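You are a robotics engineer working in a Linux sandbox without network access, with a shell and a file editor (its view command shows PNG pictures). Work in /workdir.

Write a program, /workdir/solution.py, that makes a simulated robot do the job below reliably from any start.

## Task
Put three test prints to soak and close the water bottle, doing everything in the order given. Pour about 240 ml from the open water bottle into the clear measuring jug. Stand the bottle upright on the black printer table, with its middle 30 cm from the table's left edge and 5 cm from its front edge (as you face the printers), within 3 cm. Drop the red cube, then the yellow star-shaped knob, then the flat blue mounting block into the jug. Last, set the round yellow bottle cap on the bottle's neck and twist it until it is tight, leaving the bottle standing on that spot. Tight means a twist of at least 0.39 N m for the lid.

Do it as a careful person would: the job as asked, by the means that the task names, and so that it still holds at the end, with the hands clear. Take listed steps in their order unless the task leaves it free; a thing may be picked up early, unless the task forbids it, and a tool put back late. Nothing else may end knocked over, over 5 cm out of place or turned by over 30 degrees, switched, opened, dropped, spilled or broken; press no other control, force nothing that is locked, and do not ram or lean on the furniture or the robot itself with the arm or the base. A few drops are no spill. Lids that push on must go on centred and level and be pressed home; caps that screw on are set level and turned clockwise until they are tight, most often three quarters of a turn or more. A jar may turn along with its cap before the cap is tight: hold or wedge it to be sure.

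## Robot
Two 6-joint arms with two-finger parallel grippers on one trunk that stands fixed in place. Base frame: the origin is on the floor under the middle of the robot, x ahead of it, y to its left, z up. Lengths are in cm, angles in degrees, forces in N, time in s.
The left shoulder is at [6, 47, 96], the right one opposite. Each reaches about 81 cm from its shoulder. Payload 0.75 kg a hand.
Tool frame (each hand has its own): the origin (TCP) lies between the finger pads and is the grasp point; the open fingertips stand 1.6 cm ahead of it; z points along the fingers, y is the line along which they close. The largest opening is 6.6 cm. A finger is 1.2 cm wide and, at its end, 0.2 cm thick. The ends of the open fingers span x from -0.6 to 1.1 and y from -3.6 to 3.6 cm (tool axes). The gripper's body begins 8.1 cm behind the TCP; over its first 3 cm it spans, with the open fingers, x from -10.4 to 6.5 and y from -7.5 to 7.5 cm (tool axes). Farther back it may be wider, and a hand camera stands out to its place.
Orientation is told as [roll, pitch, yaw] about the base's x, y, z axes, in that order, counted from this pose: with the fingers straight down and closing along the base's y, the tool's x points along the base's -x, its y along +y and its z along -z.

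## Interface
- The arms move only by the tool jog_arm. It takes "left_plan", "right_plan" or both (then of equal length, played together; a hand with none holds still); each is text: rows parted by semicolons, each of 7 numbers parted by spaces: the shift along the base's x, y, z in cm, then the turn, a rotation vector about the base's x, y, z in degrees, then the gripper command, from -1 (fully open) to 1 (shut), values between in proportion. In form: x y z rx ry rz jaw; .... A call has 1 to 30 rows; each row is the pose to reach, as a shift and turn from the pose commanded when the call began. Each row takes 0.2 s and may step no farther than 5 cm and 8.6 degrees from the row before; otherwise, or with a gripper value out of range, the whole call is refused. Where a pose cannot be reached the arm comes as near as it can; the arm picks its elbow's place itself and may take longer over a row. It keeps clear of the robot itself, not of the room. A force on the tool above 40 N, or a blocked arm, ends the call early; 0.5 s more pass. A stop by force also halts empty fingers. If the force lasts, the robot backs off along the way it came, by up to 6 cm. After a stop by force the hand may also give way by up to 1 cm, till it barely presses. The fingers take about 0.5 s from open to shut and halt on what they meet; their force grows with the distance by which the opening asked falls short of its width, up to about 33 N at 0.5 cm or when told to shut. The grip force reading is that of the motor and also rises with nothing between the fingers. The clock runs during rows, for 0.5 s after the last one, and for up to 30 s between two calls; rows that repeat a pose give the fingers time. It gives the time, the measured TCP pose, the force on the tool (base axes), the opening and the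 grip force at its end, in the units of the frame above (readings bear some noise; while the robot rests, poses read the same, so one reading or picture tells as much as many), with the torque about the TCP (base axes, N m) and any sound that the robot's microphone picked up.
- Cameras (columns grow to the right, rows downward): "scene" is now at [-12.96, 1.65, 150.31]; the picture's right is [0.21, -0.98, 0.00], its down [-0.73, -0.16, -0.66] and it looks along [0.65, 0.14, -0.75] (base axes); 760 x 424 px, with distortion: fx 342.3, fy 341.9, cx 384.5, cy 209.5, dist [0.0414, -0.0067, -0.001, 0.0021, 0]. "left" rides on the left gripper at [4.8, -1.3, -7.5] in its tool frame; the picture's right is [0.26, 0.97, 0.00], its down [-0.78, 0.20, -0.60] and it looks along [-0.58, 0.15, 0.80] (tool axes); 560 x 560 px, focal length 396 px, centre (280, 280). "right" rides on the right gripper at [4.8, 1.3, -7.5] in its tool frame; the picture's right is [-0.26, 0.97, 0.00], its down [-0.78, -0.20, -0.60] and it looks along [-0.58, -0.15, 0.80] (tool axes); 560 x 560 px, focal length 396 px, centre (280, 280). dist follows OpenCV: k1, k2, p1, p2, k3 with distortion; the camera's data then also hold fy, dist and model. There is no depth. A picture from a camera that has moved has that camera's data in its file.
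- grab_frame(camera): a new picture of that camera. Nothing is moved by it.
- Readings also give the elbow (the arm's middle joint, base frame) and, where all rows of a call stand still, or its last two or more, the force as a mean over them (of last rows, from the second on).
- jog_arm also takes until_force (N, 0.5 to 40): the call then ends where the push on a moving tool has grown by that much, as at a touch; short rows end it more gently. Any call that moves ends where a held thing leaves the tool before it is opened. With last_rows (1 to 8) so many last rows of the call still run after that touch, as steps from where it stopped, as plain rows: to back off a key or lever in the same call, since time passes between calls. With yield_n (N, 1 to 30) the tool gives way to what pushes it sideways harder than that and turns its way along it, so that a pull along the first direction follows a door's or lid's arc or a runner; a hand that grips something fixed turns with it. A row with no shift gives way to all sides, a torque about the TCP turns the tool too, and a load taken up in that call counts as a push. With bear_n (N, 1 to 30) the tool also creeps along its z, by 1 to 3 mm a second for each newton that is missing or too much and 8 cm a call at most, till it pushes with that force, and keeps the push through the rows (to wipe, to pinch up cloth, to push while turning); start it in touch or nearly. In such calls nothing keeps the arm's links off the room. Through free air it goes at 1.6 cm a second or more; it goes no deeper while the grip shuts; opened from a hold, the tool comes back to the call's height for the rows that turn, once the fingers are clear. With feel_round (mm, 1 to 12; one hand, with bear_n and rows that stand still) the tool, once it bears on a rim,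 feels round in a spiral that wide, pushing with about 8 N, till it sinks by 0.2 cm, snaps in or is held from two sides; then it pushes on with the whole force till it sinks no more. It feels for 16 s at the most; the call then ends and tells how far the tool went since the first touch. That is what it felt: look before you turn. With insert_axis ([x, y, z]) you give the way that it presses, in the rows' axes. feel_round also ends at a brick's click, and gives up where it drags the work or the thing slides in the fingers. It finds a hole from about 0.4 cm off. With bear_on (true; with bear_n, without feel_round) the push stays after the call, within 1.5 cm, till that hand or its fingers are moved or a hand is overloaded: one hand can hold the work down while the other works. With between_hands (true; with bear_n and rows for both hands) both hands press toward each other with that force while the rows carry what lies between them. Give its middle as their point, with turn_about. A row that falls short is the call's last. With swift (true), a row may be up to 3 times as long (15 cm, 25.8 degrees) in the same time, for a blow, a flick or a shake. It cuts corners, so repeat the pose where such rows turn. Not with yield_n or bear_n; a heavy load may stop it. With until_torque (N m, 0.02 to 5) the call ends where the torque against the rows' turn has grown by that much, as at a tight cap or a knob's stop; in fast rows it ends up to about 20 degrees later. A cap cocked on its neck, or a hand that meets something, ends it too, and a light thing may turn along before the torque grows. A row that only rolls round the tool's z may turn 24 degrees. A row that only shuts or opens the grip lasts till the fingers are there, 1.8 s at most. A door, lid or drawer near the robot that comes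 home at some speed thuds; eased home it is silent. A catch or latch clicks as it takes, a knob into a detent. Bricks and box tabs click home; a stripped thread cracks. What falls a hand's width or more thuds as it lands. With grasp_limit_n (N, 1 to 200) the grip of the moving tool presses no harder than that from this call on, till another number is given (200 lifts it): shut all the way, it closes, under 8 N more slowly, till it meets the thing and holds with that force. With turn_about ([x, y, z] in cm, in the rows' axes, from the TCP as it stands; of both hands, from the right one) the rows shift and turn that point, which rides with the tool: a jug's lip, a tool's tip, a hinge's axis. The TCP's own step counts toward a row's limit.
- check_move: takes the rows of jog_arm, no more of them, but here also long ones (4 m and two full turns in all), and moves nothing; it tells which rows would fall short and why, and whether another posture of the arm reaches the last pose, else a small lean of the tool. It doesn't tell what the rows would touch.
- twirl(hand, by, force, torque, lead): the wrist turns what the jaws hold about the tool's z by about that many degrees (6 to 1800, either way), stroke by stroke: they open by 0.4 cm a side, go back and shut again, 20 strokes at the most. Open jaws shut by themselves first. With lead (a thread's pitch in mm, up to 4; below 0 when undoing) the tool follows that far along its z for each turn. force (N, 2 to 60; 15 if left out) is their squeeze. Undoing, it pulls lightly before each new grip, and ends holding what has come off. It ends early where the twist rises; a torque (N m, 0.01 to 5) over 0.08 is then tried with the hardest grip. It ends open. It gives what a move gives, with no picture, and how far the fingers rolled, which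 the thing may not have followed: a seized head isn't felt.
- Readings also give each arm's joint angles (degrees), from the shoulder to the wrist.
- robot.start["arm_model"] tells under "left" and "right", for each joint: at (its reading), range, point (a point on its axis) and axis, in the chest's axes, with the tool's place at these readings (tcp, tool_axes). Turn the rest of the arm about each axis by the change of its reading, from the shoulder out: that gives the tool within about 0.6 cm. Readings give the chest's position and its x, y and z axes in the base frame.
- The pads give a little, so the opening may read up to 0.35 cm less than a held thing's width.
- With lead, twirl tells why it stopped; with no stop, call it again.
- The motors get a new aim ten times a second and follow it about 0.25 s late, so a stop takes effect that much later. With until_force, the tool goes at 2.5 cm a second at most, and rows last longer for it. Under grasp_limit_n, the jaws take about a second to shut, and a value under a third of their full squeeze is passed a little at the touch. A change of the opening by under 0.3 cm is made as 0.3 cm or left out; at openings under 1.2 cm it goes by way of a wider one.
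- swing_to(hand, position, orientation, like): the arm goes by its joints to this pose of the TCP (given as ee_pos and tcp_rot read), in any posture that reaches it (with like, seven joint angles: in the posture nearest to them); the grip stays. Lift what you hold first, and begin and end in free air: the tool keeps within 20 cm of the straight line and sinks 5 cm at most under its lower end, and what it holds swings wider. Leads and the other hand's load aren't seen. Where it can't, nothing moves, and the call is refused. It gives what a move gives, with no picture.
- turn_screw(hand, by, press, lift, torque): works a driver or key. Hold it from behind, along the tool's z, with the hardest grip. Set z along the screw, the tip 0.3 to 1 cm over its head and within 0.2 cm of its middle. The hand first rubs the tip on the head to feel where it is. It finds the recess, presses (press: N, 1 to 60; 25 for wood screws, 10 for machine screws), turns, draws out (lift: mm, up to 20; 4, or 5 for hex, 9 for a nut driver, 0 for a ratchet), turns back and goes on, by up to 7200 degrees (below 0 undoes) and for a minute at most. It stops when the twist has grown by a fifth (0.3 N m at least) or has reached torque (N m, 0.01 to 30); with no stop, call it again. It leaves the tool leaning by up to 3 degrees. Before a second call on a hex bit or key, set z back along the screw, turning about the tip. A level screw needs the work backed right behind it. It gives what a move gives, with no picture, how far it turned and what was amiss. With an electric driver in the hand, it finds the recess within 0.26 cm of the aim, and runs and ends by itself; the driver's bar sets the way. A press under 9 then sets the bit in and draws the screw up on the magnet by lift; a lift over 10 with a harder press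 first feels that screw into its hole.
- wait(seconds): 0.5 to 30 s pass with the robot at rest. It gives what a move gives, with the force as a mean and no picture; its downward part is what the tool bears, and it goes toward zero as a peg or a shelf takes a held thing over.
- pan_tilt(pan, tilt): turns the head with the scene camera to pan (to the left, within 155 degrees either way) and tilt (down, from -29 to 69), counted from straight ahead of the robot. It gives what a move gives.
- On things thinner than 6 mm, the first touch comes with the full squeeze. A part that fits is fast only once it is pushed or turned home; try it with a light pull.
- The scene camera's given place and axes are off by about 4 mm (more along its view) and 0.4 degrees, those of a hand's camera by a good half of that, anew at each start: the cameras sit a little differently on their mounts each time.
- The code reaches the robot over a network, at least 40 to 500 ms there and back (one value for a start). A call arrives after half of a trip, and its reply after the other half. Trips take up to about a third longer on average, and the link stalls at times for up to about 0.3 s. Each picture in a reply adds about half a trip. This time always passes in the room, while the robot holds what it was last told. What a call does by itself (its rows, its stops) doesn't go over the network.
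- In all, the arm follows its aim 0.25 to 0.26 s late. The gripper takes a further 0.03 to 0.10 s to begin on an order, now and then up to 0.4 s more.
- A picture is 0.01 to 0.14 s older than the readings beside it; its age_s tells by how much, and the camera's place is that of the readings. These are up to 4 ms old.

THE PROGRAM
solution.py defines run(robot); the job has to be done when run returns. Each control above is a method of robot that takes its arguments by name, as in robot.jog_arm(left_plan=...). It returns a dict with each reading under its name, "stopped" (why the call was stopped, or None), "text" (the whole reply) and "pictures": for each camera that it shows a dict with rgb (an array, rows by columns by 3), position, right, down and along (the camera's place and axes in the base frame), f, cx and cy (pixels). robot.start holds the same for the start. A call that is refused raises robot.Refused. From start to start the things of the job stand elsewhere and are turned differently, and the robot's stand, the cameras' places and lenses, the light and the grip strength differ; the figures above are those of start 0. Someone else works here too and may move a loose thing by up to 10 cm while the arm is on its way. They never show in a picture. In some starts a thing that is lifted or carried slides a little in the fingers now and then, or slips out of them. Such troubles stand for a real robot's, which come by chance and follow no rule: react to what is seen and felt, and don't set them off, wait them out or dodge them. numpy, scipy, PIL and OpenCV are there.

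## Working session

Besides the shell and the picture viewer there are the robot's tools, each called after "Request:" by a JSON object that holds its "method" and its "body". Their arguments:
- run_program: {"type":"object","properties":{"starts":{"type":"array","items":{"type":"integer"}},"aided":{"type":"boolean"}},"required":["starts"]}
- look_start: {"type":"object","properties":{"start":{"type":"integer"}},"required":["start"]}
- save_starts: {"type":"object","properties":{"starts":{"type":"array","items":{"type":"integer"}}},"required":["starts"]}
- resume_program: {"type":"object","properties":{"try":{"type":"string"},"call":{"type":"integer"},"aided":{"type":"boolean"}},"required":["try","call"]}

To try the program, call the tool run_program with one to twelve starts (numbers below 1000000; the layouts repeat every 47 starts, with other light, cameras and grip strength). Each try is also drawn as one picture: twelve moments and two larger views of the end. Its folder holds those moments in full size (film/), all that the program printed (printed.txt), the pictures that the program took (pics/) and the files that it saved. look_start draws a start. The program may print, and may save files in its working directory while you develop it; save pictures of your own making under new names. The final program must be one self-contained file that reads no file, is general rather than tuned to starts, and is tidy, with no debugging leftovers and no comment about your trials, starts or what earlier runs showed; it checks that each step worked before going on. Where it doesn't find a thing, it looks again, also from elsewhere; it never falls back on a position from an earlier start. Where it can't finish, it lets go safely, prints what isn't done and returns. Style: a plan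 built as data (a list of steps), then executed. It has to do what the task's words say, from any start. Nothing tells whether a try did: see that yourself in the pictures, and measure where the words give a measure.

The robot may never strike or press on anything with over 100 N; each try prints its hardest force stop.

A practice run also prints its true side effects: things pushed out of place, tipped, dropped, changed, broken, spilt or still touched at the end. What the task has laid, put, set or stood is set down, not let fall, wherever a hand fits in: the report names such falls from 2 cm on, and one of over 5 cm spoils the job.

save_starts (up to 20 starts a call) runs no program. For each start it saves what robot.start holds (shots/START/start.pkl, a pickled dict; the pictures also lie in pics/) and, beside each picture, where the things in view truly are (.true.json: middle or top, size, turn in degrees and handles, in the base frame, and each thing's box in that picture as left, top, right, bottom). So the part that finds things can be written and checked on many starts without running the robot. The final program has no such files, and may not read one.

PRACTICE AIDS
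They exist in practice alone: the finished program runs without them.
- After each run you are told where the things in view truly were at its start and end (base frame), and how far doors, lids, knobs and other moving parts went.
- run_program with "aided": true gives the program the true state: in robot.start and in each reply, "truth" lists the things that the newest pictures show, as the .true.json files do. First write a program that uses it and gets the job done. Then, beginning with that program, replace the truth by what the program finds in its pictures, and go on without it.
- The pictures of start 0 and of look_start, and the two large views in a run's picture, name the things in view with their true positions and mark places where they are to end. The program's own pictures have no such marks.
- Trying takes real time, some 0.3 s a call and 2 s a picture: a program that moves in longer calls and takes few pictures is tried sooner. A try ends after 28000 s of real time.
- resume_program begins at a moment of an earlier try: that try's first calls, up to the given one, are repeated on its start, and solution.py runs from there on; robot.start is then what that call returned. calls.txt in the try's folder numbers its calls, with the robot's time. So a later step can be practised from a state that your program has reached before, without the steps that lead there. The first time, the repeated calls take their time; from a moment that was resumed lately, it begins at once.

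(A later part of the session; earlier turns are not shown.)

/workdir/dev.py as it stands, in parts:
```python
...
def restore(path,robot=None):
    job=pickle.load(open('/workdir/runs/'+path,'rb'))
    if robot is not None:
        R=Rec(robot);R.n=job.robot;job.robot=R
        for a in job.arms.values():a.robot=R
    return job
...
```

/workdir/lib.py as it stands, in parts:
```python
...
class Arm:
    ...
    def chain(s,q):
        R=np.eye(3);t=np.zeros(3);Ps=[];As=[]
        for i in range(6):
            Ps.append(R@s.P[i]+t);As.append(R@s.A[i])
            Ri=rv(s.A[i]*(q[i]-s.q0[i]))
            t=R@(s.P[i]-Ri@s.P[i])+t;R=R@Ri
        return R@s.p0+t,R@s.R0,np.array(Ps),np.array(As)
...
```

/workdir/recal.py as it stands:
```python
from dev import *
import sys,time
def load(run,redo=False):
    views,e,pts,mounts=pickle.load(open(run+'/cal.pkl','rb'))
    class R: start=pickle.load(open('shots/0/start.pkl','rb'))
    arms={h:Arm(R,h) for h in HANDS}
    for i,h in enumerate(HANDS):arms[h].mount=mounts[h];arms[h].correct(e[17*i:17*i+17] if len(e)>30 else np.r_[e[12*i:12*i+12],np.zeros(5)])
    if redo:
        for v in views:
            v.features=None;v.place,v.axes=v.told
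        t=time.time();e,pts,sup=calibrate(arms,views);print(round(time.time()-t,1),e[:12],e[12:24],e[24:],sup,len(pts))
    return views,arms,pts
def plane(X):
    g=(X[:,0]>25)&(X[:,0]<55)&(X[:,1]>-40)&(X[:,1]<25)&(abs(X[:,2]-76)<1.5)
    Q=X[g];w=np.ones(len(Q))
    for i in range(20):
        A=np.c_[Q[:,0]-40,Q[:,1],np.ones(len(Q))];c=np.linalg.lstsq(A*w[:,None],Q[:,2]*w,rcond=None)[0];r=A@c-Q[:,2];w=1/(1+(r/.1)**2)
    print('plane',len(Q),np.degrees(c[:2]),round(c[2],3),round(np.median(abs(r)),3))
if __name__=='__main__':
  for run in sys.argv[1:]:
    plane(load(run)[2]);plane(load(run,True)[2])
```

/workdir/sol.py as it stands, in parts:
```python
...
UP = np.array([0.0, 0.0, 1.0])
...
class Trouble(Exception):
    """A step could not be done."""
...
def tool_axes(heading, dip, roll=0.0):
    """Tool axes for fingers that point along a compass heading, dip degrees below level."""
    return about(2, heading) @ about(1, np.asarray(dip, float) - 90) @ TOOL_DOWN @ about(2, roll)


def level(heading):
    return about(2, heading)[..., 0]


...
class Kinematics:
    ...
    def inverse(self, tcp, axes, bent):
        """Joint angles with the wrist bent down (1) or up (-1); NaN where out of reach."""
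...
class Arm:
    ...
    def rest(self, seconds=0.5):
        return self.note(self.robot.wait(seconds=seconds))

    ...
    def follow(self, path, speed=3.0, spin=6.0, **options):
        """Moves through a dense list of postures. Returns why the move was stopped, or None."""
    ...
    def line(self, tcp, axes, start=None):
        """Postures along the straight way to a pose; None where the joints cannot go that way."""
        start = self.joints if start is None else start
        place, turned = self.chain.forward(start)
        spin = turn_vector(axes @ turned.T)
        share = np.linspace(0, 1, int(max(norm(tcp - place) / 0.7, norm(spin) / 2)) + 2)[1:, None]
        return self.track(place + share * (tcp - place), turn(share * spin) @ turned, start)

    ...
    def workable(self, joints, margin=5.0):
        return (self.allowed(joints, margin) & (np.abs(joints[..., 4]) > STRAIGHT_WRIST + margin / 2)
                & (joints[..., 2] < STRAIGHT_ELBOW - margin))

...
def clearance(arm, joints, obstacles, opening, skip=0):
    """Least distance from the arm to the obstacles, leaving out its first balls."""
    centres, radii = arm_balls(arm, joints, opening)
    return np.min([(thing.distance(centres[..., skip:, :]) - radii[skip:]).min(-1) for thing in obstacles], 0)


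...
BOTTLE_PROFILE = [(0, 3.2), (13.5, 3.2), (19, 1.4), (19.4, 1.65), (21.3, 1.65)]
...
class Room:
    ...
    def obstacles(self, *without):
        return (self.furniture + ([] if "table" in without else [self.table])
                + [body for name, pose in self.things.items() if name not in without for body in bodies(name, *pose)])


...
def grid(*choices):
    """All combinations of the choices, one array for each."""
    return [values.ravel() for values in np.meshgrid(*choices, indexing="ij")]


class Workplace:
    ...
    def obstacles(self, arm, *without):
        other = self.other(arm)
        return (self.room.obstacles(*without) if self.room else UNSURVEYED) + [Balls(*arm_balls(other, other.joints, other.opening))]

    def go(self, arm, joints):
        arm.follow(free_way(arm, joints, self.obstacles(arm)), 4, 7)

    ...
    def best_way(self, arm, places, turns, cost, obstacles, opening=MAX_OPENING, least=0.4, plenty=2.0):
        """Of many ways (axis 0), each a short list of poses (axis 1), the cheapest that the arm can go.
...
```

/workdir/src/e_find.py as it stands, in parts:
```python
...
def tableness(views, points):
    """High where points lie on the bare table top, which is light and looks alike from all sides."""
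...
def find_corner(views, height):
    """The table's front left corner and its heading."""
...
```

```bash
cd /workdir && cat src/c_arm.py src/d_room.py
```

```text
# ---------------------------------------------------------------- the arms

MAX_OPENING = 6.6
STRAIGHT_WRIST = 14.0
STRAIGHT_ELBOW = 155.0
FRICTION_BAND = np.array([0.25, 1.8, 0.65, 0.5, 0.6, 0.4])
# How far off an arm may be: six joints, the camera's place and axes, the base's place and lean.
ERROR_SPREAD = np.array([1.0, 0.7, 0.7, 3.0, 3.0, 3.0] + [0.2] * 3 + [0.2] * 3 + [0.6, 0.3, 0.1, 0.25, 0.25])
SCENE_SPREAD = np.array([0.5] * 3 + [0.4] * 3)


def finger_outline(side, opening):
    """Corners of one finger in the tool frame."""
    return np.array([[x, side * (opening / 2 + y), z] for z, xs, ys in (
        (1.6, (-0.6, 0.6), (0, 0.3)), (-4.0, (-1.6, 2.0), (0, 3.0)), (-6.0, (-2.0, 2.4), (0, 4.0)))
        for x in xs for y in ys])


class Arm:
    """One arm with its hand camera. Joint angles and poses are the true ones unless called read."""

    def __init__(self, robot, name):
        self.robot, self.name = robot, name
        self.chain = self.nominal = Kinematics(robot.start, name)
        self.errors = np.zeros(len(ERROR_SPREAD))
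        self.mount, self.load = None, np.zeros((0, 4))
        self.jaw, self.sense = -1.0, np.zeros(6)
        self.note(robot.start)
        self.command = self.read.copy()

    def note(self, reply):
        """Takes over the readings of a reply."""
        name = self.name
        axes = Rotation.from_euler("xyz", reply[name + "_tcp_rot"], degrees=True).as_matrix() @ TOOL_DOWN
        rough = np.array(reply[name + "_joint angles"])[Kinematics.JOINTS]
        self.read = self.nominal.refine(np.array(reply[name + "_ee_pos"]), axes, rough)
        self.opening, self.time = reply[name + "_width"], reply["time_s"]
        self.force, self.torque = np.array(reply[name + "_contact_force"]), np.array(reply[name + "_wrist_torque"])
        return reply

    @property
    def joints(self):
        return self.read + self.errors[:6]

    @property
    def pose(self):
        return self.chain.forward(self.joints)

    def learn_mount(self, start):
        model, view = start["arm_model"][self.name], View(self.name, start["pictures"][self.name])
        axes = Rotation.from_matrix(np.array(model["tool_axes"]).T).as_matrix()
        self.mount = axes.T @ (view.place - start[self.name + "_ee_pos"]), axes.T @ view.axes

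    def camera_pose(self, read, errors):
        tcp, axes = self.nominal.displaced(errors[12:15], errors[15:]).forward(read + errors[:6])
        return tcp + axes @ (self.mount[0] + errors[6:9]), axes @ turn(errors[9:12]) @ self.mount[1]

    def correct(self, errors):
        self.errors, self.chain = errors, self.nominal.displaced(errors[12:15], errors[15:])

    def view_of(self, picture):
        view = View(self.name, picture, opening=self.opening)
        axes = view.axes @ self.mount[1].T
        tcp = view.place - axes @ self.mount[0]
        view.joints = self.nominal.refine(tcp, axes, self.read)
        for side in (-1, 1):
            view.cover(tcp + finger_outline(side, self.opening) @ axes.T, 12)
        view.place, view.axes = self.camera_pose(view.joints, self.errors)
        return view

    def look(self):
        return self.view_of(self.robot.grab_frame(camera=self.name)["pictures"][self.name])

    def rest(self, seconds=0.5):
        return self.note(self.robot.wait(seconds=seconds))

    def jog(self, commands, **options):
        """Plays these commanded joint angles as rows, in as few calls as it takes."""
        commands = np.vstack([self.command, commands])
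        parts = np.ceil(self.row_cost(commands, 4.6, 8.2) + 1e-9).astype(int)
        commands = np.vstack([np.linspace(a, b, n + 1)[1:] for a, b, n in zip(commands, commands[1:], parts)])
        while True:
            tcp, axes = self.nominal.forward(self.command)
            count = min(30, np.searchsorted(np.cumsum(self.row_cost(np.vstack([self.command, commands]), 99, 170)), 1))
            places, turns = self.nominal.forward(commands[:count])
            rows = np.c_[places - tcp, turn_vector(turns @ axes.T), np.full(count, self.jaw)]
            plan = ";".join(" ".join(f"{value:.3f}" for value in row) for row in rows)
            reply = self.note(self.robot.jog_arm(**{self.name + "_plan": plan}, **options))
            self.command, commands = commands[count - 1], commands[count:]
            if np.abs(self.command - self.read).max() > 10 and not reply["stopped"]:
                reply["stopped"] = "the arm fell short"
            if reply["stopped"]:
                self.command, self.sense = self.read.copy(), np.zeros(6)
            if reply["stopped"] or not len(commands):
                return reply["stopped"]

    def row_cost(self, path, speed, spin):
        """How many rows each step of a path takes at speed cm and spin degrees a row."""
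        tcp, axes = self.chain.forward(path)
        return np.maximum(norm(np.diff(tcp, axis=0)) / speed, norm(turn_vector(axes[1:] @ axes[:-1].mT)) / spin)

    def swing(self, joints):
        """Goes to a posture by the joints, which also takes the wrist through its straight position."""
        command = self.compensated([joints])[0]
        tcp, axes = self.nominal.forward(command)
        angles = Rotation.from_matrix(axes @ TOOL_DOWN.T).as_euler("xyz", degrees=True)
        reply = self.note(self.robot.swing_to(hand=self.name, position=tcp.tolist(), orientation=angles.tolist(),
                                              like=np.insert(command, 2, 0).tolist()))
        self.command = self.read.copy() if reply["stopped"] else command
        return reply["stopped"]

    def compensated(self, path):
        """Commands that make the joints follow a path in spite of their sag and friction."""
        lead, at, commands = np.clip(self.command - self.read, -5, 5), self.joints, []
        for joints in path:
            moves = np.abs(joints - at) > 0.1
            sense = np.where(moves, np.sign(joints - at), self.sense)
            lead = lead + (sense - self.sense) * FRICTION_BAND / 2
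            self.sense, at = sense, np.where(moves, joints, at)
            commands.append(joints - self.errors[:6] + lead)
        return np.clip(commands, *self.chain.limits.T)

    def paced(self, path, speed, spin):
        """The path at one posture a row, easing in and out, at most speed cm and spin degrees a row."""
        path = np.vstack([self.joints, path])
        cost = np.maximum(self.row_cost(path, speed, spin), np.abs(np.diff(path, axis=0)).max(1) / 9)
        along = np.r_[0, np.cumsum(cost + 1e-6)]
        count = int(np.ceil(along[-1] + min(along[-1], 2)))
        pace = np.minimum(1, (np.minimum(np.arange(count), np.arange(count)[::-1]) + 1) / 3)
        return np.array([np.interp(np.cumsum(pace) / pace.sum() * along[-1], along, q) for q in path.T]).T

    def follow(self, path, speed=3.0, spin=6.0, **options):
        """Moves through a dense list of postures. Returns why the move was stopped, or None."""
        straight = np.flatnonzero(np.abs(np.array(path)[:-1, 4]) < STRAIGHT_WRIST)
        if len(straight):
            first = straight[0]
            last = first + np.count_nonzero(straight - np.arange(len(straight)) == first)
            return ((first and self.follow(path[:first], speed, spin)) or self.swing(path[last])
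                    or (self.follow(path[last + 1:], speed, spin, **options) if last + 1 < len(path) else None))
        return self.jog(self.compensated(self.paced(path, speed, spin)), **options)

    def settle(self, joints, within=0.15, tries=4):
        """Nudges the arm until the TCP is this near to where the posture puts it."""
        tcp, axes = self.chain.forward(joints)
        for _ in range(tries):
            place, turned = self.pose
            if norm(place - tcp) < within and norm(turn_vector(turned @ axes.T)) < 5 * within:
                break
            self.follow([joints], 1.0, 3.0)
        return norm(self.pose[0] - tcp)

    def grip(self, opening, force=None):
        self.jaw = 1 - 2 * opening / MAX_OPENING
        return self.jog([self.command] * 4, **({"grasp_limit_n": force} if force else {}))

    def line(self, tcp, axes, start=None):
        """Postures along the straight way to a pose; None where the joints cannot go that way."""
        start = self.joints if start is None else start
        place, turned = self.chain.forward(start)
        spin = turn_vector(axes @ turned.T)
        share = np.linspace(0, 1, int(max(norm(tcp - place) / 0.7, norm(spin) / 2)) + 2)[1:, None]
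        return self.track(place + share * (tcp - place), turn(share * spin) @ turned, start)

    def track(self, places, turns, start):
        """Postures for a dense list of poses that begins near a posture; None if there are none."""
        path = self.chain.inverse(places, turns, np.sign(start[4]))
        steps = np.abs(np.diff(np.vstack([start, path]), axis=0))
        return path if self.workable(path).all() and steps.max() < 15 else None

    def allowed(self, joints, margin=5.0):
        low, high = self.chain.limits.T
        return ((joints > low + margin) & (joints < high - margin)).all(-1)

    def workable(self, joints, margin=5.0):
        return (self.allowed(joints, margin) & (np.abs(joints[..., 4]) > STRAIGHT_WRIST + margin / 2)
                & (joints[..., 2] < STRAIGHT_ELBOW - margin))

    def posture(self, tcp, axes, bent=1):
        return self.chain.inverse(np.asarray(tcp, float), axes, bent)


def between(first, last):
    """Postures evenly spaced between two, the last one included."""
    return np.linspace(first, last, int(np.abs(last - first).max() / 2) + 2)[1:]


def calibrate(arms, views):
    """Finds the errors of the arms and cameras. Returns points of the table top."""
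    size = len(ERROR_SPREAD)
    share = {"left": slice(0, size), "right": slice(size, 2 * size), "scene": slice(2 * size, None)}

    def model_pose(view, errors):
        own = errors[share[view.name]]
        if view.name == "scene":
            place, axes = view.told
            return place + axes @ own[:3], axes @ turn(own[3:])
        return arms[view.name].camera_pose(view.joints, own)

    errors, points, support = adjust_bundle(views, model_pose, np.r_[ERROR_SPREAD, ERROR_SPREAD, SCENE_SPREAD])
    for name in HANDS:
        arms[name].correct(errors[share[name]])
    return errors, points, support
# ---------------------------------------------------------------- keeping clear

def hand_balls(opening):
    """Balls (x, y, z, radius) in the tool frame that enclose the hand; the fingers' come first."""
    half = opening / 2
    fingers = [(x, side * (half + y), z, r) for side in (-1, 1) for x, y, z, r in (
        (-0.35, 0.15, 1.3, 0.3), (0.35, 0.15, 1.3, 0.3), (-0.4, 0.35, 0.3, 0.45), (0.4, 0.35, 0.3, 0.45),
        (-0.5, 0.7, -1.0, 0.7), (0.6, 0.7, -1.0, 0.7), (-0.6, 1.1, -2.6, 1.1), (0.8, 1.1, -2.6, 1.1),
        (-0.6, 1.6, -4.6, 1.6), (1.0, 1.6, -4.6, 1.6), (0.0, 2.0, -6.8, 2.3))]
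    rail = [(x, y, -9.6, 1.9) for x in (-1.6, 1.6) for y in (-5.8, -3, 0, 3, 5.8)]
    rest = [(4.8, -1.3, -8.5, 2.0), (4.8, 1.3, -8.5, 2.0), (-8.2, 0, -11.5, 3.3), (-4, 0, -13, 2.5),
            (0, 0, -13.5, 3.8), (0, 0, -17, 3.5), (0, 0, -20, 3.5)]
    return np.array(fingers + rail + rest)


FINGER_BALLS = 22


def arm_balls(arm, joints, opening):
    """Centres and radii of balls that enclose an arm, for one posture or many."""
    elbow, wrist, _, tcp, axes = arm.chain.links(joints)
    hand = np.vstack([hand_balls(opening), arm.load])
    share = np.linspace(0, 1, 6)[:-1, None]
    centres = [tcp[..., None, :] + hand[:, :3] @ axes.mT, elbow[..., None, :] + share * (wrist - elbow)[..., None, :]]
    return np.concatenate(centres, -2), np.r_[hand[:, 3], np.full(len(share), 4.0)]


class Box:
    def __init__(self, low, high, origin=np.zeros(3), heading=0.0):
        low, high = np.array(low, float), np.array(high, float)
        self.axes, self.half = about(2, heading), (high - low) / 2
        self.middle = origin + self.axes @ (high + low) / 2

    def distance(self, points):
        beyond = np.abs((points - self.middle) @ self.axes) - self.half
        return norm(np.maximum(beyond, 0)) + np.minimum(beyond.max(-1), 0)


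class Round:
    """An upright body of revolution; its profile lists (height, radius) from the foot up."""

    def __init__(self, foot, profile, hollow=False):
        self.foot, self.profile, self.hollow = foot, np.array(profile, float), hollow

    def distance(self, points):
        height = points[..., 2] - self.foot[2]
        aside = norm(points[..., :2] - self.foot[:2]) - np.interp(height, *self.profile.T)
        aside, above = np.abs(aside) if self.hollow else aside, height - self.profile[-1, 0]
        return np.where(above > 0, np.hypot(above, np.maximum(aside, 0)), np.maximum(aside, above))


class Balls:
    def __init__(self, centres, radii):
        self.centres, self.radii = centres, radii

    def distance(self, points):
        squares = (points ** 2).sum(-1)[..., None] + (self.centres ** 2).sum(-1) - 2 * points @ self.centres.T
        return (np.sqrt(np.maximum(squares, 0)) - self.radii).min(-1)


def clearance(arm, joints, obstacles, opening, skip=0):
    """Least distance from the arm to the obstacles, leaving out its first balls."""
    centres, radii = arm_balls(arm, joints, opening)
    return np.min([(thing.distance(centres[..., skip:, :]) - radii[skip:]).min(-1) for thing in obstacles], 0)


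def free_way(arm, goal, obstacles, margin=2.0):
    """Postures from the present one to the goal that keep clear of the obstacles."""
    start, chance = arm.joints, np.random.default_rng(0)
    ends = clearance(arm, np.array([start, goal]), obstacles, arm.opening) - 0.3

    def clear(path):
        near = np.abs(path[:, None] - [start, goal]).max(-1)
        needed = np.minimum(margin, (ends + near * 0.03).min(1))
        return arm.allowed(path, 1).all() and (clearance(arm, path, obstacles, arm.opening) > needed).all()

    if clear(between(start, goal)):
        return between(start, goal)
    for reach in np.linspace(6, 45, 400):
        count = 1 if reach < 25 else 2
        stops = np.linspace(start, goal, count + 2)
        stops[1:-1] += chance.normal(size=(count, 6)) * reach * [0.6, 0.6, 0.6, 1, 1, 1] - [0, reach / 3, reach / 3, 0, 0, 0]
        path = np.vstack([between(a, b) for a, b in zip(stops, stops[1:])])
        if clear(path[::3]) and clear(path):
            return path
    raise Trouble(f"no free way for the {arm.name} arm")


BOTTLE_PROFILE = [(0, 3.2), (13.5, 3.2), (19, 1.4), (19.4, 1.65), (21.3, 1.65)]
JUG_HEIGHT = 14.5


def bodies(name, foot, heading):
    """The obstacles that a thing makes."""
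    if name == "bottle":
        return [Round(foot, BOTTLE_PROFILE)]
    if name == "jug":
        return [Round(foot, [(0, 4.7), (JUG_HEIGHT + 0.1, 5.9)], hollow=True),
                Box((5.5, -0.9, 3), (10.3, 0.9, 13.6), foot, heading), Box((-7.2, -1.5, 11.5), (-5.6, 1.5, 14.6), foot, heading)]
    if name == "cube":
        return [Box((-1.5, -1.5, 0), (1.5, 1.5, 3), foot, heading)]
    if name == "mount":
        return [Box((-2.5, -2, 0), (2.5, 2, 1.2), foot, heading), Round(foot, [(0, 0.9), (2.7, 0.9)])]
    if name == "knob":
        return [Round(foot, [(0, 2.4), (1.3, 2.4), (1.4, 0.9), (2.6, 0.9)])]
    return [Round(foot, [(0, 1.6), (1.3, 1.6)])]


class Room:
    """The furniture around the table's front left corner, and where each thing was last seen."""

    FURNITURE = [((21, -33.5, 0), (70, -6, 9.6)), ((17.5, -24, 0), (22, -12, 7)),     # small printer: bed, belt knob
                 ((24, -48, 0), (70, -33, 8)), ((36, -200, 0), (70, 2, 70)),          # its display; both gantries
                 ((0, -200, 0), (70, -57.5, 9.6)), ((27, -70, 0), (70, -52, 40)),     # large printer: bed, upright
                 ((14, 14, -76), (80, 90, 2)), ((22, 22, 0), (80, 90, 30))]           # cart with the spool dryer
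    PLATFORM = Box((-60, -100, 0), (17.5, 100, 83.5))

    def __init__(self, corner, heading):
        self.corner, self.heading, self.things = corner, heading, {}
        self.table = Box((0, -200, -76), (100, 0, 0), corner, heading)
        self.furniture = [self.PLATFORM] + [Box(*box, corner, heading) for box in self.FURNITURE]

    def spot(self, from_front, from_left):
        return self.corner + np.multiply.outer(from_front, level(self.heading)) + np.multiply.outer(from_left, level(self.heading - 90))

    def obstacles(self, *without):
        return (self.furniture + ([] if "table" in without else [self.table])
                + [body for name, pose in self.things.items() if name not in without for body in bodies(name, *pose)])
```

```bash
cd /workdir && cat src/e_find.py src/g_job.py dev.py solution.py build.sh
```

```text
# ---------------------------------------------------------------- finding things

def ramp(values, zero, one):
    return np.clip((values - zero) / (one - zero), 0, 1)


def evidence(view, kind):
    """How much each pixel looks like this kind of surface, from 0 to 1."""
    if kind not in view.maps:
        red, green, blue = np.moveaxis(np.log(cv2.GaussianBlur(view.rgb.astype(np.float32), (0, 0), 0.7) + 6), -1, 0)
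        if kind == "red":
            found = ramp(red - green, 0.25, 0.55) * ramp(green - blue, 0.5, 0.3)
        elif kind == "blue":
            found = ramp(blue - red, 0.0, 0.5)
        elif kind == "yellow":
            found = ramp(green - blue, 0.28, 0.65) * ramp(red - green, -0.14, -0.04) * ramp(red - green, 0.6, 0.4)
        elif kind == "pale yellow":
            found = np.maximum(evidence(view, "yellow"), 0.9 * ramp(np.exp(np.minimum(red, green)), 150, 240))
        elif kind == "label":
            found = np.maximum(ramp(green, 4.8, 5.3), ramp(green - np.maximum(red, blue), 0.15, 0.4) * ramp(green, 4.0, 4.5))
        else:
            disc = cv2.getStructuringElement(cv2.MORPH_ELLIPSE, (9, 9))
            found = ramp(cv2.morphologyEx(green, cv2.MORPH_TOPHAT, disc), 0, 0.25)
        view.maps[kind] = found.astype(np.float32)
    return view.maps[kind]


def rectangle(length, width):
    def radius(angle):
        return 0.5 / np.maximum(np.abs(np.cos(np.radians(angle))) / length, np.abs(np.sin(np.radians(angle))) / width)
    return radius


def star(middle, lobe):
    return lambda angle: middle + lobe * np.cos(np.radians(6 * angle))


def circle(radius):
    return lambda angle: np.full(np.shape(angle), radius)


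def spouted(radius, spout):
    return lambda angle: radius + spout / (1 + (wrap(angle - 180) / 19) ** 2) ** 1.5


class Prism:
    """An upright part of a thing between two heights, with one kind of surface."""

    def __init__(self, kind, radius, low, high):
        self.kind, self.radius, self.low, self.high = kind, radius, low, high

    def probes(self, view, foot, heading, step):
        """Pairs of points just inside and just outside the edge that this view would see."""
        angle = np.arange(0, 360, 7.5)
        inward = np.array([1, 0, -1])[:, None, None] * UP - level(angle + heading)
        edge = (foot + self.radius(angle)[:, None] * level(angle + heading)
                + np.linspace(self.low, self.high, 3)[:, None, None] * UP)
        if self.kind == "line":
            return np.vstack([edge[1], edge[1]]), np.vstack([edge[1] + 0.6 * inward[1], edge[1] - 0.6 * inward[1]])
        inward[..., 2] *= min(1, (self.high - self.low) / (2 * step))
        inner, outer = (edge + step * inward).reshape(-1, 3), (edge - step * inward).reshape(-1, 3)
        sight = (outer - view.place)[:, None]
        nearest = ((foot - view.place)[:2] @ sight[..., :2].mT) / norm(sight[..., :2]) ** 2
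        ray = view.place - foot + sight * (nearest + np.linspace(-3, 3, 41) / norm(sight[..., :2]))[..., None]
        rise = (foot[2] + np.linspace(self.low, self.high, 9) - view.place[2]) / (sight[..., 2] + 1e-9)
        ray = np.concatenate([ray, view.place - foot + sight * rise[..., None]], 1)
        hit = (np.abs(ray[..., 2] - (self.low + self.high) / 2) < (self.high - self.low) / 2 + 1e-6) & (
            norm(ray[..., :2]) < self.radius(heading_of(ray) - heading))
        return inner[~hit.any(1)], outer[~hit.any(1)]

    def contrast(self, view, foot, heading, step, shifts):
        """For each shift of the thing: the contrast across its edge, and how much of the edge is seen."""
        inner, outer = (view.project(points + shifts[:, None]) for points in self.probes(view, foot, heading, step))
        if not inner.size:
            return np.zeros((2, len(shifts)))
        seen, image = view.sees(inner) & view.sees(outer), evidence(view, self.kind)
        return np.array([((view.sample(image, inner) - view.sample(image, outer)) * seen).mean(1), seen.mean(1)])

    def shows_in(self, view, foot):
        rim = foot + self.high * UP + self.radius(0.0) * level(np.arange(0, 360, 30))
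        return view.sees(view.project(rim)).any()

    def guesses(self, views, region, height, count):
        """The likeliest places in a region (lowest and highest x, y), by a rough look."""
        cells = np.stack(np.meshgrid(*(np.arange(a, b, 0.25) for a, b in zip(*region)), [height], indexing="ij"), -1)[:, :, 0]
        radii = self.radius(np.arange(360.0))
        away = norm(np.indices((65, 65)).T - 32) * 0.25
        inside, around = away < radii.min(), np.abs(away - radii.max() - 0.8) < 0.3
        if self.kind == "line":
            inside, around = np.abs(away - radii.min()) < 0.2, np.abs(np.abs(away - radii.min()) - 0.8) < 0.2
        total, seen = 0, 0.2 * len(views)
        for view in views:
            pixels = view.project(cells + UP * (self.low + self.high) / 2)
            visible = view.sees(pixels)
            total, seen = total + view.sample(evidence(view, self.kind), pixels) * visible, seen + visible
        kernel = inside / inside.sum() - around / around.sum()
        score = cv2.filter2D(total / seen, -1, kernel, borderType=cv2.BORDER_CONSTANT)
        peaks = score == ndimage.maximum_filter(score, 9)
        return cells[peaks][np.argsort(-score[peaks])[:count]]


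class Outline:
    """The parts by which a thing is known, and the turn after which it looks the same (0: round)."""

    def __init__(self, parts, symmetry=0):
        self.parts, self.symmetry = parts, symmetry

    def fit(self, views, foot, steps=(0.3, 0.15, 0.07)):
        """The place and heading near a guess that fit the pictures best, and how well (0 to 1)."""
        pairs = [(part, view) for part in self.parts for view in views if part.shows_in(view, foot)]
        headings = np.arange(0, max(self.symmetry, 1), 15.0)
        heading, quality = 0.0, 0.0
        for step in steps if pairs else ():
            shifts = step * np.stack(np.meshgrid(np.arange(-3, 4), np.arange(-3, 4), [0]), -1).reshape(-1, 3)
            total, seen = np.sum([[part.contrast(view, foot, h, step, shifts) for h in headings]
                                  for part, view in pairs], 0).swapaxes(0, 1)
            score = total / np.maximum(seen, len(self.parts) * (0.5 + 0.2 * len(views)))
            weight = np.maximum(score - score.max() + 0.03 * abs(score.max()) + 1e-9, 0)
            best = headings[score.max(1).argmax()]
            heading = best + weight.sum(1) @ wrap(headings - best, self.symmetry or 360) / weight.sum()
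            foot, quality = foot + weight.sum(0) @ shifts / weight.sum(), max(quality, score.max())
            headings = heading + (np.arange(-2, 3) * 15 * step if self.symmetry else np.zeros(1))
        return foot, heading, quality

    def search(self, views, region, height):
        rough = [self.fit(views, foot, (0.3,)) for foot in self.parts[0].guesses(views, region, height, 4)]
        return self.fit(views, max(rough, key=lambda found: found[2])[0])


OUTLINES = {
    "bottle": Outline([Prism("yellow", circle(1.6), 19.55, 19.9), Prism("label", circle(3.25), 5.5, 11.05)]),
    "jug": Outline([Prism("line", spouted(5.85, 1.18), 14.47, 14.47)], 360),
    "cube": Outline([Prism("red", rectangle(3, 3), 0, 3)], 90),
    "knob": Outline([Prism("pale yellow", star(2.18, 0.27), 0.1, 1.2)], 60),
    "mount": Outline([Prism("blue", rectangle(5, 4.05), 0.05, 1.2)], 180),
    "cap": Outline([Prism("pale yellow", circle(1.63), 0, 1.15)]),
}


def tableness(views, points):
    """High where points lie on the bare table top, which is light and looks alike from all sides."""
    shades = []
    for view in views:
        pixels = view.project(points)
        shades.append(np.ma.array(np.log(view.sample(view.rgb, pixels)[..., 0] + 6.0), mask=~view.sees(pixels)))
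    shades = np.ma.stack(shades)
    return np.ma.median(shades, 0) - shades.std(0)


def find_corner(views, height):
    """The table's front left corner and its heading."""
    def edge(origin, inward, offsets, span):
        points = origin + offsets[:, None, None] * level(inward) + span[:, None] * level(inward + 90)
        fading = np.exp(-np.arange(20) / 5)
        profile = np.ma.median(tableness(views, points), 1)
        steps = np.convolve(profile.filled(profile.max()), np.r_[fading[::-1], -fading] / fading.sum(), "valid")
        return steps.max(), offsets[steps.argmax() + 20]

    (first, right), (second, left) = (edge(height * UP, 0, np.arange(17, 46, 0.1), np.arange(y - 9, y + 9, 0.5))
                                      for y in (-24, 2))
    heading = np.degrees(np.arctan2(right - left, 26))
    start = np.array([left, 2, height])
    third, offset = edge(start, heading - 90, np.arange(-35, -2, 0.1), np.arange(1, 22, 0.25))
    if min(first, second, third) < 0.2 or abs(heading) > 10:
        raise Trouble("the table's edges are not seen")
    return start + offset * level(heading - 90), heading
# ---------------------------------------------------------------- the job

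# Hand poses (x, y, z, heading, dip, roll) from which the table is surveyed, and where the hands wait.
SURVEY = {
    "left": [(40, 28, 106, -100, 40, 140), (40, 2, 106, -60, 60, -150), (28, 24, 108, -70, 30, -120),
             (38, 30, 104, 10, 100, 100), (40, 22, 106, 30, 120, 100), (30, 14, 106, -60, 80, 0),
             (14, 2, 106, 20, 70, 40), (18, 16, 108, 10, 40, 120)],
    "right": [(38, -30, 106, 100, 30, 100), (40, -28, 104, 90, 70, -70), (36, -18, 104, 40, 110, -40),
              (32, 2, 110, 80, 60, 150), (30, -8, 106, 70, 80, 20), (16, -2, 108, -20, 30, -130),
              (18, -24, 106, 20, 40, -120), (24, -30, 104, -20, 60, -120)]}
PARKED = {"left": (20, 36, 112, -30, 80, 0), "right": (20, -36, 112, 30, 80, 0)}
UNSURVEYED = [Box((20, -100, 0), (200, 100, 99)), Box((62, -100, 0), (200, 100, 200)), Box((-50, -100, 0), (20, 100, 90))]


def grid(*choices):
    """All combinations of the choices, one array for each."""
    return [values.ravel() for values in np.meshgrid(*choices, indexing="ij")]


class Workplace:
    """Moving about and looking."""

    def __init__(self, robot):
        self.robot, self.room = robot, None
        self.arms = {hand: Arm(robot, hand) for hand in HANDS}
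        self.left, self.right = self.arms["left"], self.arms["right"]

    def other(self, arm):
        return self.right if arm is self.left else self.left

    def obstacles(self, arm, *without):
        other = self.other(arm)
        return (self.room.obstacles(*without) if self.room else UNSURVEYED) + [Balls(*arm_balls(other, other.joints, other.opening))]

    def go(self, arm, joints):
        arm.follow(free_way(arm, joints, self.obstacles(arm)), 4, 7)

    def go_to_pose(self, arm, pose):
        self.go(arm, arm.posture(pose[:3], tool_axes(*pose[3:])))

    def park(self, arm):
        self.go_to_pose(arm, PARKED[arm.name])

    def best_way(self, arm, places, turns, cost, obstacles, opening=MAX_OPENING, least=0.4, plenty=2.0):
        """Of many ways (axis 0), each a short list of poses (axis 1), the cheapest that the arm can go.

        Returns its number and its postures, or None."""
        joints = np.concatenate([arm.chain.inverse(places, turns, bent) for bent in (1, -1)])
        cost = np.tile(cost, 2) + 3.0 * ~arm.workable(joints, 15).all(1)
        smooth = np.abs(np.diff(joints, axis=1, prepend=joints[:, :1])).max((1, 2)) < 70
        ways = np.flatnonzero(arm.workable(joints, 7).all(1) & smooth)
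        best, lowest = None, np.inf
        for batch in np.array_split(ways[np.argsort(cost[ways])], len(ways) // 40 + 1):
            if not len(batch) or cost[batch[0]] > lowest:
                break
            room = clearance(arm, joints[batch], obstacles, opening).min(1)
            total = np.where(room > least, cost[batch] + 10 * np.maximum(plenty - room, 0), np.inf)
            if total.min() < lowest:
                best, lowest = batch[total.argmin()], total.min()
        return None if best is None else (best % len(places), joints[best])

    def aim_camera(self, arm, target, eyes, cost):
        """Moves the hand's camera to one of these places, so that it sees the target between the fingers."""
        which, roll = grid(np.arange(len(eyes)), np.arange(0, 360, 15))
        sight = unit(target - eyes[which])
        turns = tool_axes(heading_of(sight), -np.degrees(np.arcsin(sight[:, 2])), roll) @ about(1, 38)
        places = eyes[which] - turns @ arm.mount[0]
        way = self.best_way(arm, places[:, None], turns[:, None], cost[which], self.obstacles(arm), least=1.5, plenty=3)
        if way is None:
            raise Trouble(f"the {arm.name} hand finds no place to look from")
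        self.go(arm, way[1][0])
        arm.rest()

    def survey(self):
        for arm in self.arms.values():
            arm.learn_mount(self.robot.start)
            self.park(arm)
        self.robot.pan_tilt(pan=0, tilt=50)
        views = [View("scene", self.robot.grab_frame(camera="scene")["pictures"]["scene"])]
        for hand, arm in self.arms.items():
            for pose in SURVEY[hand]:
                self.go_to_pose(arm, pose)
                arm.rest()
                views.append(arm.look())
            self.park(arm)
        errors, points, support = calibrate(self.arms, views)
        self.scene = views[0].place, views[0].axes
        self.views = views
        self.room = Room(*find_corner(views, np.median(points[:, 2])))
        region = self.room.spot(0, 58)[:2], self.room.spot(26, 0)[:2]
        for name, outline in OUTLINES.items():
            self.room.things[name] = outline.search(views[1:], region, self.room.corner[2])[:2]
from sol import *
import pickle,os,time,sol
np.set_printoptions(precision=2,suppress=True,linewidth=190)
def P(*a):print(*a,file=open('o.txt','a'))
class Rec:
    """records all calls"""
    def __init__(s,robot):s._r=robot;s.start=robot.start;s.Refused=robot.Refused;s.log=[('start',{},robot.start)];s.n=0
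    def __getattr__(s,n):
        if n.startswith('_'):raise AttributeError(n)
        def f(**k):
            r=getattr(s._r,n)(**k);s.n+=1;s.log.append((n,k,{a:b for a,b in r.items() if a!='pictures'}))
            if r.get('stopped'):P('STOP',s.n,n,r['stopped'])
            return r
        return f
    def __reduce__(s):return (int,(s.n,))
    def save(s):pickle.dump(s.log,open('log.pkl','wb'))
def keep(job):
    for v in getattr(job,'views',[]):v.maps={};v.features=None
    pickle.dump(job,open(f'state{job.robot.n}.pkl','wb'));P('state',job.robot.n,'t',max(a.time for a in job.arms.values()))
def restore(path,robot=None):
    job=pickle.load(open('/workdir/runs/'+path,'rb'))
    if robot is not None:
        R=Rec(robot);R.n=job.robot;job.robot=R
        for a in job.arms.values():a.robot=R
    return job
NAMES={'bottle':'water bottle','jug':'measuring jug','cube':'printed cube','knob':'printed knob','mount':'printed mount','cap':'lid'}
def truth(job,*names):
    r=job.robot.grab_frame(camera='scene')
    for t in r.get('truth',[]):
        if t['name'] in [NAMES[n] for n in names]:P('   truth',{k:v for k,v in t.items() if k not in('box','size','handles')})
import sys
sys.path.insert(0,'/workdir')
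from dev import *
def run(robot):
    J=Workplace(Rec(robot));J.survey();P(J.room.corner,J.room.things);keep(J)
cd /workdir; python3 - <<'P'
import glob
open('sol.py','w').write('\n\n'.join(open(f).read() for f in sorted(glob.glob('src/*.py'))))
P
```

View /workdir/start0/pics/000_scene.png

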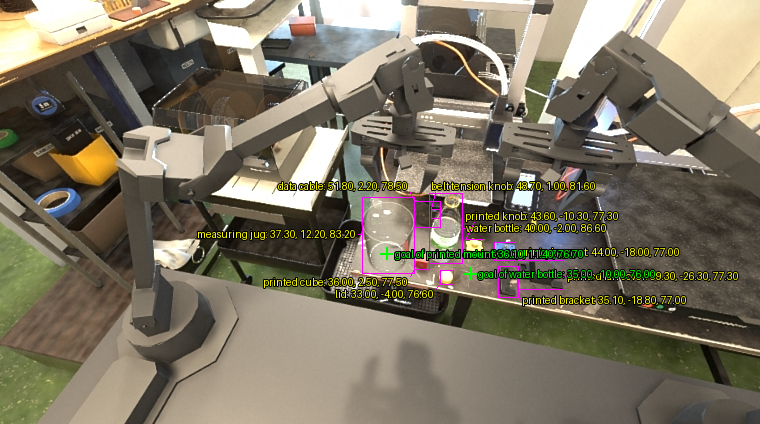

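```bash
cd /workdir && cat data.py t20.py t13.py mont.py t7.py; ls runs; ls runs/012_start2 runs/012_start2/*; cat runs/012_start2/o.txt; tail -5 runs/012_start2/calls.txt
```

```text
from recal import *
from mont import mont
import glob
RUNS=sorted(glob.glob('/workdir/runs/011_*'))
def get(run):
    views,arms,pts=load(run);T,last=pickle.load(open(run+'/truth.pkl','rb'));tr={}
    for ts in T:
        for t in ts or []:tr.setdefault(t['name'],t)
    return views,arms,pts,tr
def top(v,z,box=(20,-45,62,31),s=10):
    x,y=np.meshgrid(np.arange(box[2],box[0],-1/s),np.arange(box[3],box[1],-1/s),indexing='ij')
    px=v.project(np.stack([x,y,np.full_like(x,z)],-1))
    return v.sample(v.rgb,px),v.sees(px)
NAMES={'bottle':'water bottle','jug':'measuring jug','cube':'printed cube','knob':'printed knob','mount':'printed mount','cap':'lid'}
def true_pose(tr,n):
    t=tr[NAMES[n]];c=np.array(t['centre'],float);c[2]=76
    if n=='jug':c-=1.45*level(t['yaw'])
    return c,t['yaw']
_get=get
def get(run):
    r=_get(run)
    for v in r[0]:v.maps={}
    return r
from data import *
for r in RUNS:
    views,arms,pts,tr=get(r);z=np.median(pts[:,2]);t=time.time()
    c,h=find_corner(views,z);q=0;t=time.time()-t;o=np.array(tr['printer table']['top'])-[10,-17,0]
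    f=OUTLINES['cap'].search(views[1:],((24,-45),(60,30)),z)[0]
    print(r[-8:],c-o,c-o-(f-true_pose(tr,'cap')[0]),h,round(q,2),round(t,1))
from data import *
for r in RUNS:
    views,arms,pts,tr=get(r);z=np.median(pts[:,2]);o=r[-8:]
    for n,O in OUTLINES.items():
        t=time.time();f,h,q=O.search(views[1:],((24,-45),(60,30)),z);c,y=true_pose(tr,n)
        o+=f" |{n[:2]} {f[0]-c[0]:5.2f} {f[1]-c[1]:5.2f} {wrap(h-y,O.symmetry) if O.symmetry else 0:3.0f} q{q:.2f} {time.time()-t:.1f}"
    print(o)
import sys,cv2,numpy as np
def mont(files,cols,out,scale=1,crop=None):
    ims=[]
    for f in files:
        im=cv2.imread(f) if isinstance(f,str) else f
        if crop: im=im[crop[1]:crop[3],crop[0]:crop[2]]
        im=cv2.resize(im,None,fx=scale,fy=scale,interpolation=cv2.INTER_CUBIC if scale>1 else cv2.INTER_AREA)
        ims.append(im)
    h=max(i.shape[0] for i in ims);w=max(i.shape[1] for i in ims)
    rows=(len(ims)+cols-1)//cols
    M=np.zeros((rows*h,cols*w,3),np.uint8)
    for k,im in enumerate(ims):
        M[k//cols*h:k//cols*h+im.shape[0],k%cols*w:k%cols*w+im.shape[1]]=im
    cv2.imwrite(out,M)
if __name__=='__main__':
    mont(sys.argv[4:],int(sys.argv[1]),sys.argv[3],float(sys.argv[2]))
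from recal import *
from mont import mont
import json
def side(v,foot,w=5,h=23,s=30):
    d=unit((foot-v.place)*[1,1,0]);r=np.cross(d,UP)
    u,z=np.meshgrid(np.arange(-w,w,1/s),np.arange(h,-1,-1/s))
    im=v.sample(v.rgb,v.project(foot+u[...,None]*r+z[...,None]*UP))[...,::-1].copy()
    for k in range(0,h):
        y=int((h-k)*s);cv2.line(im,(0,y),(8,y),(0,255,255),1);cv2.putText(im,str(k),(10,y+4),0,.35,(0,255,255))
    for k in range(-w,w+1):cv2.line(im,(int((k+w)*s),0),(int((k+w)*s),8),(0,255,255),1)
    return im
if __name__=='__main__':
  ims=[]
  for run in('runs/010_start4','runs/010_start13','runs/009_start2'):
    views,arms,pts=load(run);V,T=pickle.load(open(run+'/V.pkl','rb'))
    st=pickle.load(open(run+'/log.pkl','rb'))[0][2];tr={t['name']:t for t in st['truth']}
    b=np.array(tr['water bottle']['centre']);b[2]=np.median(pts[:,2]);print(b,len(V),len(T))
    for v in T[:2]:ims.append(side(v,b))
  mont(ims,6,'v/b.png')
002_start1
005_start0
006_start0
006_start1
007_start2
008_start2
009_start13
009_start2
009_start4
010_start13
010_start4
011_start0
011_start17
011_start21
011_start28
011_start3
011_start31
011_start33
011_start40
011_start45
011_start9
012_start2
runs/012_start2/calls.txt
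runs/012_start2/film.png
runs/012_start2/o.txt
runs/012_start2/printed.txt
runs/012_start2/solution.py
runs/012_start2/state55.pkl

runs/012_start2:
calls.txt
film
film.png
o.txt
pics
printed.txt
solution.py
state55.pkl

runs/012_start2/film:
00_0s.png
01_7s.png
02_13s.png
03_24s.png
04_35s.png
05_43s.png
06_55s.png
07_66s.png
08_80s.png
09_93s.png
10_99s.png
11_108s.png

runs/012_start2/pics:
000_left.json
000_left.png
000_right.json
000_right.png
000_scene.json
000_scene.png
005_scene.json
005_scene.png
009_left.json
009_left.png
013_left.json
013_left.png
017_left.json
017_left.png
021_left.json
021_left.png
025_left.json
025_left.png
028_left.json
028_left.png
032_left.json
032_left.png
036_left.json
036_left.png
041_right.json
041_right.png
046_right.json
046_right.png
050_right.json
050_right.png
054_right.json
054_right.png
058_right.json
058_right.png
062_right.json
062_right.png
066_right.json
066_right.png
069_right.json
069_right.png
[29.5  19.6  75.95] {'bottle': (array([43.24, -3.33, 75.95]), np.float64(0.0)), 'jug': (array([35.45, 14.52, 75.95]), np.float64(-7.035214617652131)), 'cube': (array([32.37,  3.22, 75.95]), np.float64(8.340561040267037)), 'knob': (array([ 43.79, -11.23,  75.95]), np.float64(29.976752626125883)), 'mount': (array([ 43.85, -18.22,  75.95]), np.float64(90.0)), 'cap': (array([32.71, -4.21, 75.95]), np.float64(0.0))}
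state 55 t 107.4
51 99.2 s grab_frame
52 102.2 s jog_arm
53 103.5 s wait
54 103.8 s grab_frame
55 107.4 s jog_arm
```

```bash
cd /workdir && python3 - <<'P'
s=open('src/e_find.py').read()
i=s.index('def find_corner')
s=s[:i]+'''def find_corner(views, height):
    """The table's front left corner and its heading."""
    def edge(origin, inward, offsets, span):
        points = origin + offsets[:, None, None] * level(inward) + span[:, None] * level(inward + 90)
        fading = np.exp(-np.arange(20) / 5)
        profile = np.ma.median(tableness(views, points), 1)
        steps = np.convolve(profile.filled(profile.max()), np.r_[fading[::-1], -fading] / fading.sum(), "valid")
        return steps.max(), origin + offsets[steps.argmax() + 20] * level(inward), inward

    fronts = [edge(np.array([0, -9, height]), heading, np.arange(17, 46, 0.1), np.arange(-19, 19, 0.5))
              for heading in range(-6, 7, 2)]
    front, middle, heading = max(fronts, key=lambda found: found[0] - 0.02 * abs(found[2]))
    side, corner, _ = edge(middle, heading - 90, np.arange(-46, -12, 0.1), np.arange(1, 22, 0.25))
    if min(front, side) < 0.15:
        raise Trouble("the table's edges are not seen")
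    return corner, float(heading)
'''
open('src/e_find.py','w').write(s)
P
sh build.sh; sed -i 's/c,h=find_corner(views,z);q=0/c,h=find_corner(views,z);q=0/' t20.py; python3 t20.py
```

```text
1_start0 [-0.1 -0.2 -0.1] [-0.06  0.04  0.  ] 0.0 0 0.3
_start17 [ 0.   0.1 -0. ] [0.13 0.06 0.  ] 0.0 0 0.3
_start21 [-0.3  -0.4  -0.02] [ 0.12 -0.04  0.  ] 0.0 0 0.3
_start28 [ 0.1   0.2  -0.07] [-0.26 -0.05  0.  ] 0.0 0 0.3
1_start3 [ 0.    0.1  -0.02] [-0.08 -0.07  0.  ] 0.0 0 0.3
_start31 [-0.1   0.2  -0.06] [-0.25  0.07  0.  ] 0.0 0 0.3
_start33 [ 0.4  -0.3   0.01] [ 0.07 -0.05  0.  ] 0.0 0 0.2
_start40 [-0.1  -0.3  -0.07] [ 0.14 -0.12  0.  ] 0.0 0 0.3
_start45 [-0.3  0.1 -0. ] [0.01 0.   0.  ] 0.0 0 0.2
1_start9 [-0.1  -0.   -0.02] [ 0.08 -0.16  0.  ] 0.0 0 0.2
```

```bash
cd /workdir && cat > src/h_pour.py <<'P'
# ---------------------------------------------------------------- the bottle

GRIP_HEIGHT = 9.3
BOTTLE_HEIGHT = 21.3


def bottle_balls(foot, upward):
    heights = np.array([1.6, 4, 6.5, 9, 11.5, 13.5, 15.5, 17.5, 19.3, 20.4])
    return np.c_[foot + heights[:, None] * upward, np.interp(heights, *np.array(BOTTLE_PROFILE).T) + 0.1]


class Pouring(Workplace):
    def reach(self, arm, tcp, axes, speed=2.0, spin=5.0, **options):
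        """Moves the tool along a straight line. Returns why it was stopped, or None."""
        path = arm.line(tcp, axes)
        if path is None:
            raise Trouble(f"the {arm.name} arm cannot go straight to {np.round(tcp)}")
        return arm.follow(path, speed, spin, **options)

    def bottle_ways(self, foot, heading, dip):
        """Poses by which a hand comes up to the bottle's shoulder and slides down around its body."""
        steps = np.array([(-7, 17.5), (0.6, 17), (0.6, 13), (0.6, GRIP_HEIGHT)])
        places = foot + steps[:, :1] * level(heading)[..., None, :] + steps[:, 1:] * UP
        return places, np.repeat(tool_axes(heading, dip)[..., None, :, :], len(steps), -3)

    def take_bottle(self, arm):
        heading, dip = grid(np.arange(-60, 100, 5), [8, 14])
        places, turns = self.bottle_ways(self.room.things["bottle"][0], heading, dip)
        way, joints = self.best_way(arm, places, turns, dip / 4 + np.abs(heading - 25) / 15, self.obstacles(arm, "bottle"))
        self.go(arm, joints[0])
        arm.rest()
        return heading[way], dip[way]
P
sh build.sh; cat > e1.py <<'P'
from dev import *
J=restore('012_start2/state55.pkl');J.__class__=Pouring
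a=J.right;print(a.chain.hand,a.chain.upper,a.chain.fore,a.mount)
heading,dip=grid(np.arange(-60,100,10),[8])
pl,tu=J.bottle_ways(J.room.things['bottle'][0],heading,dip)
for bent in(1,-1):
  q=a.chain.inverse(pl,tu,bent)
  for h,x in zip(heading,q):print(bent,h,x[0],x[3],a.workable(x,7).all(),clearance(a,x,J.obstacles(a,'bottle'),6.6))
P
python3 e1.py
```

```text
19.970973937191946 30.586093245133483 29.997989932660488 (array([ 4.66,  1.23, -7.43]), array([[-0.26, -0.78, -0.58],
       [ 0.97, -0.21, -0.15],
       [ 0.  , -0.6 ,  0.8 ]]))
1 -60 [70.21   nan   nan   nan   nan   nan] [65.2  nan  nan  nan  nan  nan] False [nan nan nan nan]
1 -50 [72.5  nan  nan  nan  nan  nan] [66.72   nan   nan   nan   nan   nan] False [nan nan nan nan]
1 -40 [74.46   nan   nan   nan   nan   nan] [67.89   nan   nan   nan   nan   nan] False [nan 1.7 nan nan]
1 -30 [ 75.97  64.77  38.96 -78.11 103.37 106.34] [ 68.64  69.25  46.4  -79.    94.2  116.74] False [0.75 1.65 1.07 1.37]
1 -20 [ 76.91  52.31  64.12 -79.74  92.54 117.23] [ 68.86  61.41  63.23 -84.03  84.51 124.36] True [2.14 2.17 1.71 1.39]
1 -10 [ 77.09  43.77  81.39 -85.1   83.02 124.75] [ 68.46  55.67  75.97 -91.64  76.06 131.12] True [4.35 3.23 2.91 1.86]
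1 0 [ 76.27  36.85  95.4  -93.29  74.48 131.83] [  67.3    51.14   86.38 -101.63   68.85  138.18] True [6.44 4.69 4.42 2.46]
1 10 [  74.15   31.07  107.15 -104.45   66.96  139.43] [  65.3    47.56   94.93 -114.02   63.03  145.92] True [8.56 6.21 5.57 2.45]
1 20 [  70.41   26.33  116.81 -118.94   60.68  148.07] [  62.38   44.82  101.73 -128.67   58.74  154.33] True [9.24 7.37 5.16 2.43]
1 30 [  64.79   22.74  124.15 -137.     55.93  157.98] [  58.57   42.9   106.7  -145.17   55.98  163.11] True [9.48 7.77 4.82 1.96]
1 40 [  57.38   20.5   128.75 -158.26   52.99  169.04] [  54.03   41.78  109.7  -162.87   54.55  171.9 ] False [10.25  7.61  4.56  1.61]
1 50 [  48.86   19.79  130.21  178.56   52.09 -179.22] [  49.1    41.45  110.63  178.89   54.16 -179.42] False [11.08  7.51  4.39  1.49]
1 60 [  40.41   20.71  128.35  155.52   53.28 -167.54] [  44.19   41.89  109.45  160.68   54.69 -170.74] False [10.21  7.28  4.32  1.48]
1 70 [  33.2    23.14  123.39  134.62   56.48 -156.62] [  39.72   43.11  106.19  143.1    56.29 -161.95] True [8.98 6.7  3.74 1.42]
1 80 [  27.82   26.89  115.74  117.03   61.45 -146.91] [  36.01   45.14  101.    126.82   59.24 -153.22] True [7.6  6.07 2.82 1.13]
1 90 [  24.29   31.76  105.83  102.98   67.89 -138.44] [  33.21   47.98   93.98  112.45   63.73 -144.91] True [ 6.55  5.39  1.75 -0.07]
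-1 -60 [70.21   nan   nan   nan   nan   nan] [65.2  nan  nan  nan  nan  nan] False [nan nan nan nan]
-1 -50 [72.5  nan  nan  nan  nan  nan] [66.72   nan   nan   nan   nan   nan] False [nan nan nan nan]
-1 -40 [74.46   nan   nan   nan   nan   nan] [67.89   nan   nan   nan   nan   nan] False [nan 1.7 nan nan]
-1 -30 [  75.97   64.77   38.96  101.89 -103.37  -73.66] [ 68.64  69.25  46.4  101.   -94.2  -63.26] False [0.75 1.65 1.07 1.37]
-1 -20 [ 76.91  52.31  64.12 100.26 -92.54 -62.77] [ 68.86  61.41  63.23  95.97 -84.51 -55.64] True [2.14 2.17 1.71 1.39]
-1 -10 [ 77.09  43.77  81.39  94.9  -83.02 -55.25] [ 68.46  55.67  75.97  88.36 -76.06 -48.88] True [4.35 3.23 2.91 1.86]
-1 0 [ 76.27  36.85  95.4   86.71 -74.48 -48.17] [ 67.3   51.14  86.38  78.37 -68.85 -41.82] True [6.44 4.69 4.42 2.46]
-1 10 [ 74.15  31.07 107.15  75.55 -66.96 -40.57] [ 65.3   47.56  94.93  65.98 -63.03 -34.08] True [8.56 6.21 5.57 2.45]
-1 20 [ 70.41  26.33 116.81  61.06 -60.68 -31.93] [ 62.38  44.82 101.73  51.33 -58.74 -25.67] True [9.24 7.37 5.16 2.43]
-1 30 [ 64.79  22.74 124.15  43.   -55.93 -22.02] [ 58.57  42.9  106.7   34.83 -55.98 -16.89] True [9.48 7.77 4.82 1.96]
-1 40 [ 57.38  20.5  128.75  21.74 -52.99 -10.96] [ 54.03  41.78 109.7   17.13 -54.55  -8.1 ] True [10.25  7.61  4.56  1.61]
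-1 50 [ 48.86  19.79 130.21  -1.44 -52.09   0.78] [ 49.1   41.45 110.63  -1.11 -54.16   0.58] True [11.08  7.51  4.39  1.49]
-1 60 [ 40.41  20.71 128.35 -24.48 -53.28  12.46] [ 44.19  41.89 109.45 -19.32 -54.69   9.26] True [10.21  7.28  4.32  1.48]
-1 70 [ 33.2   23.14 123.39 -45.38 -56.48  23.38] [ 39.72  43.11 106.19 -36.9  -56.29  18.05] True [8.98 6.7  3.74 1.42]
-1 80 [ 27.82  26.89 115.74 -62.97 -61.45  33.09] [ 36.01  45.14 101.   -53.18 -59.24  26.78] True [7.6  6.07 2.82 1.13]
-1 90 [ 24.29  31.76 105.83 -77.02 -67.89  41.56] [ 33.21  47.98  93.98 -67.55 -63.73  35.09] True [ 6.55  5.39  1.75 -0.07]
```

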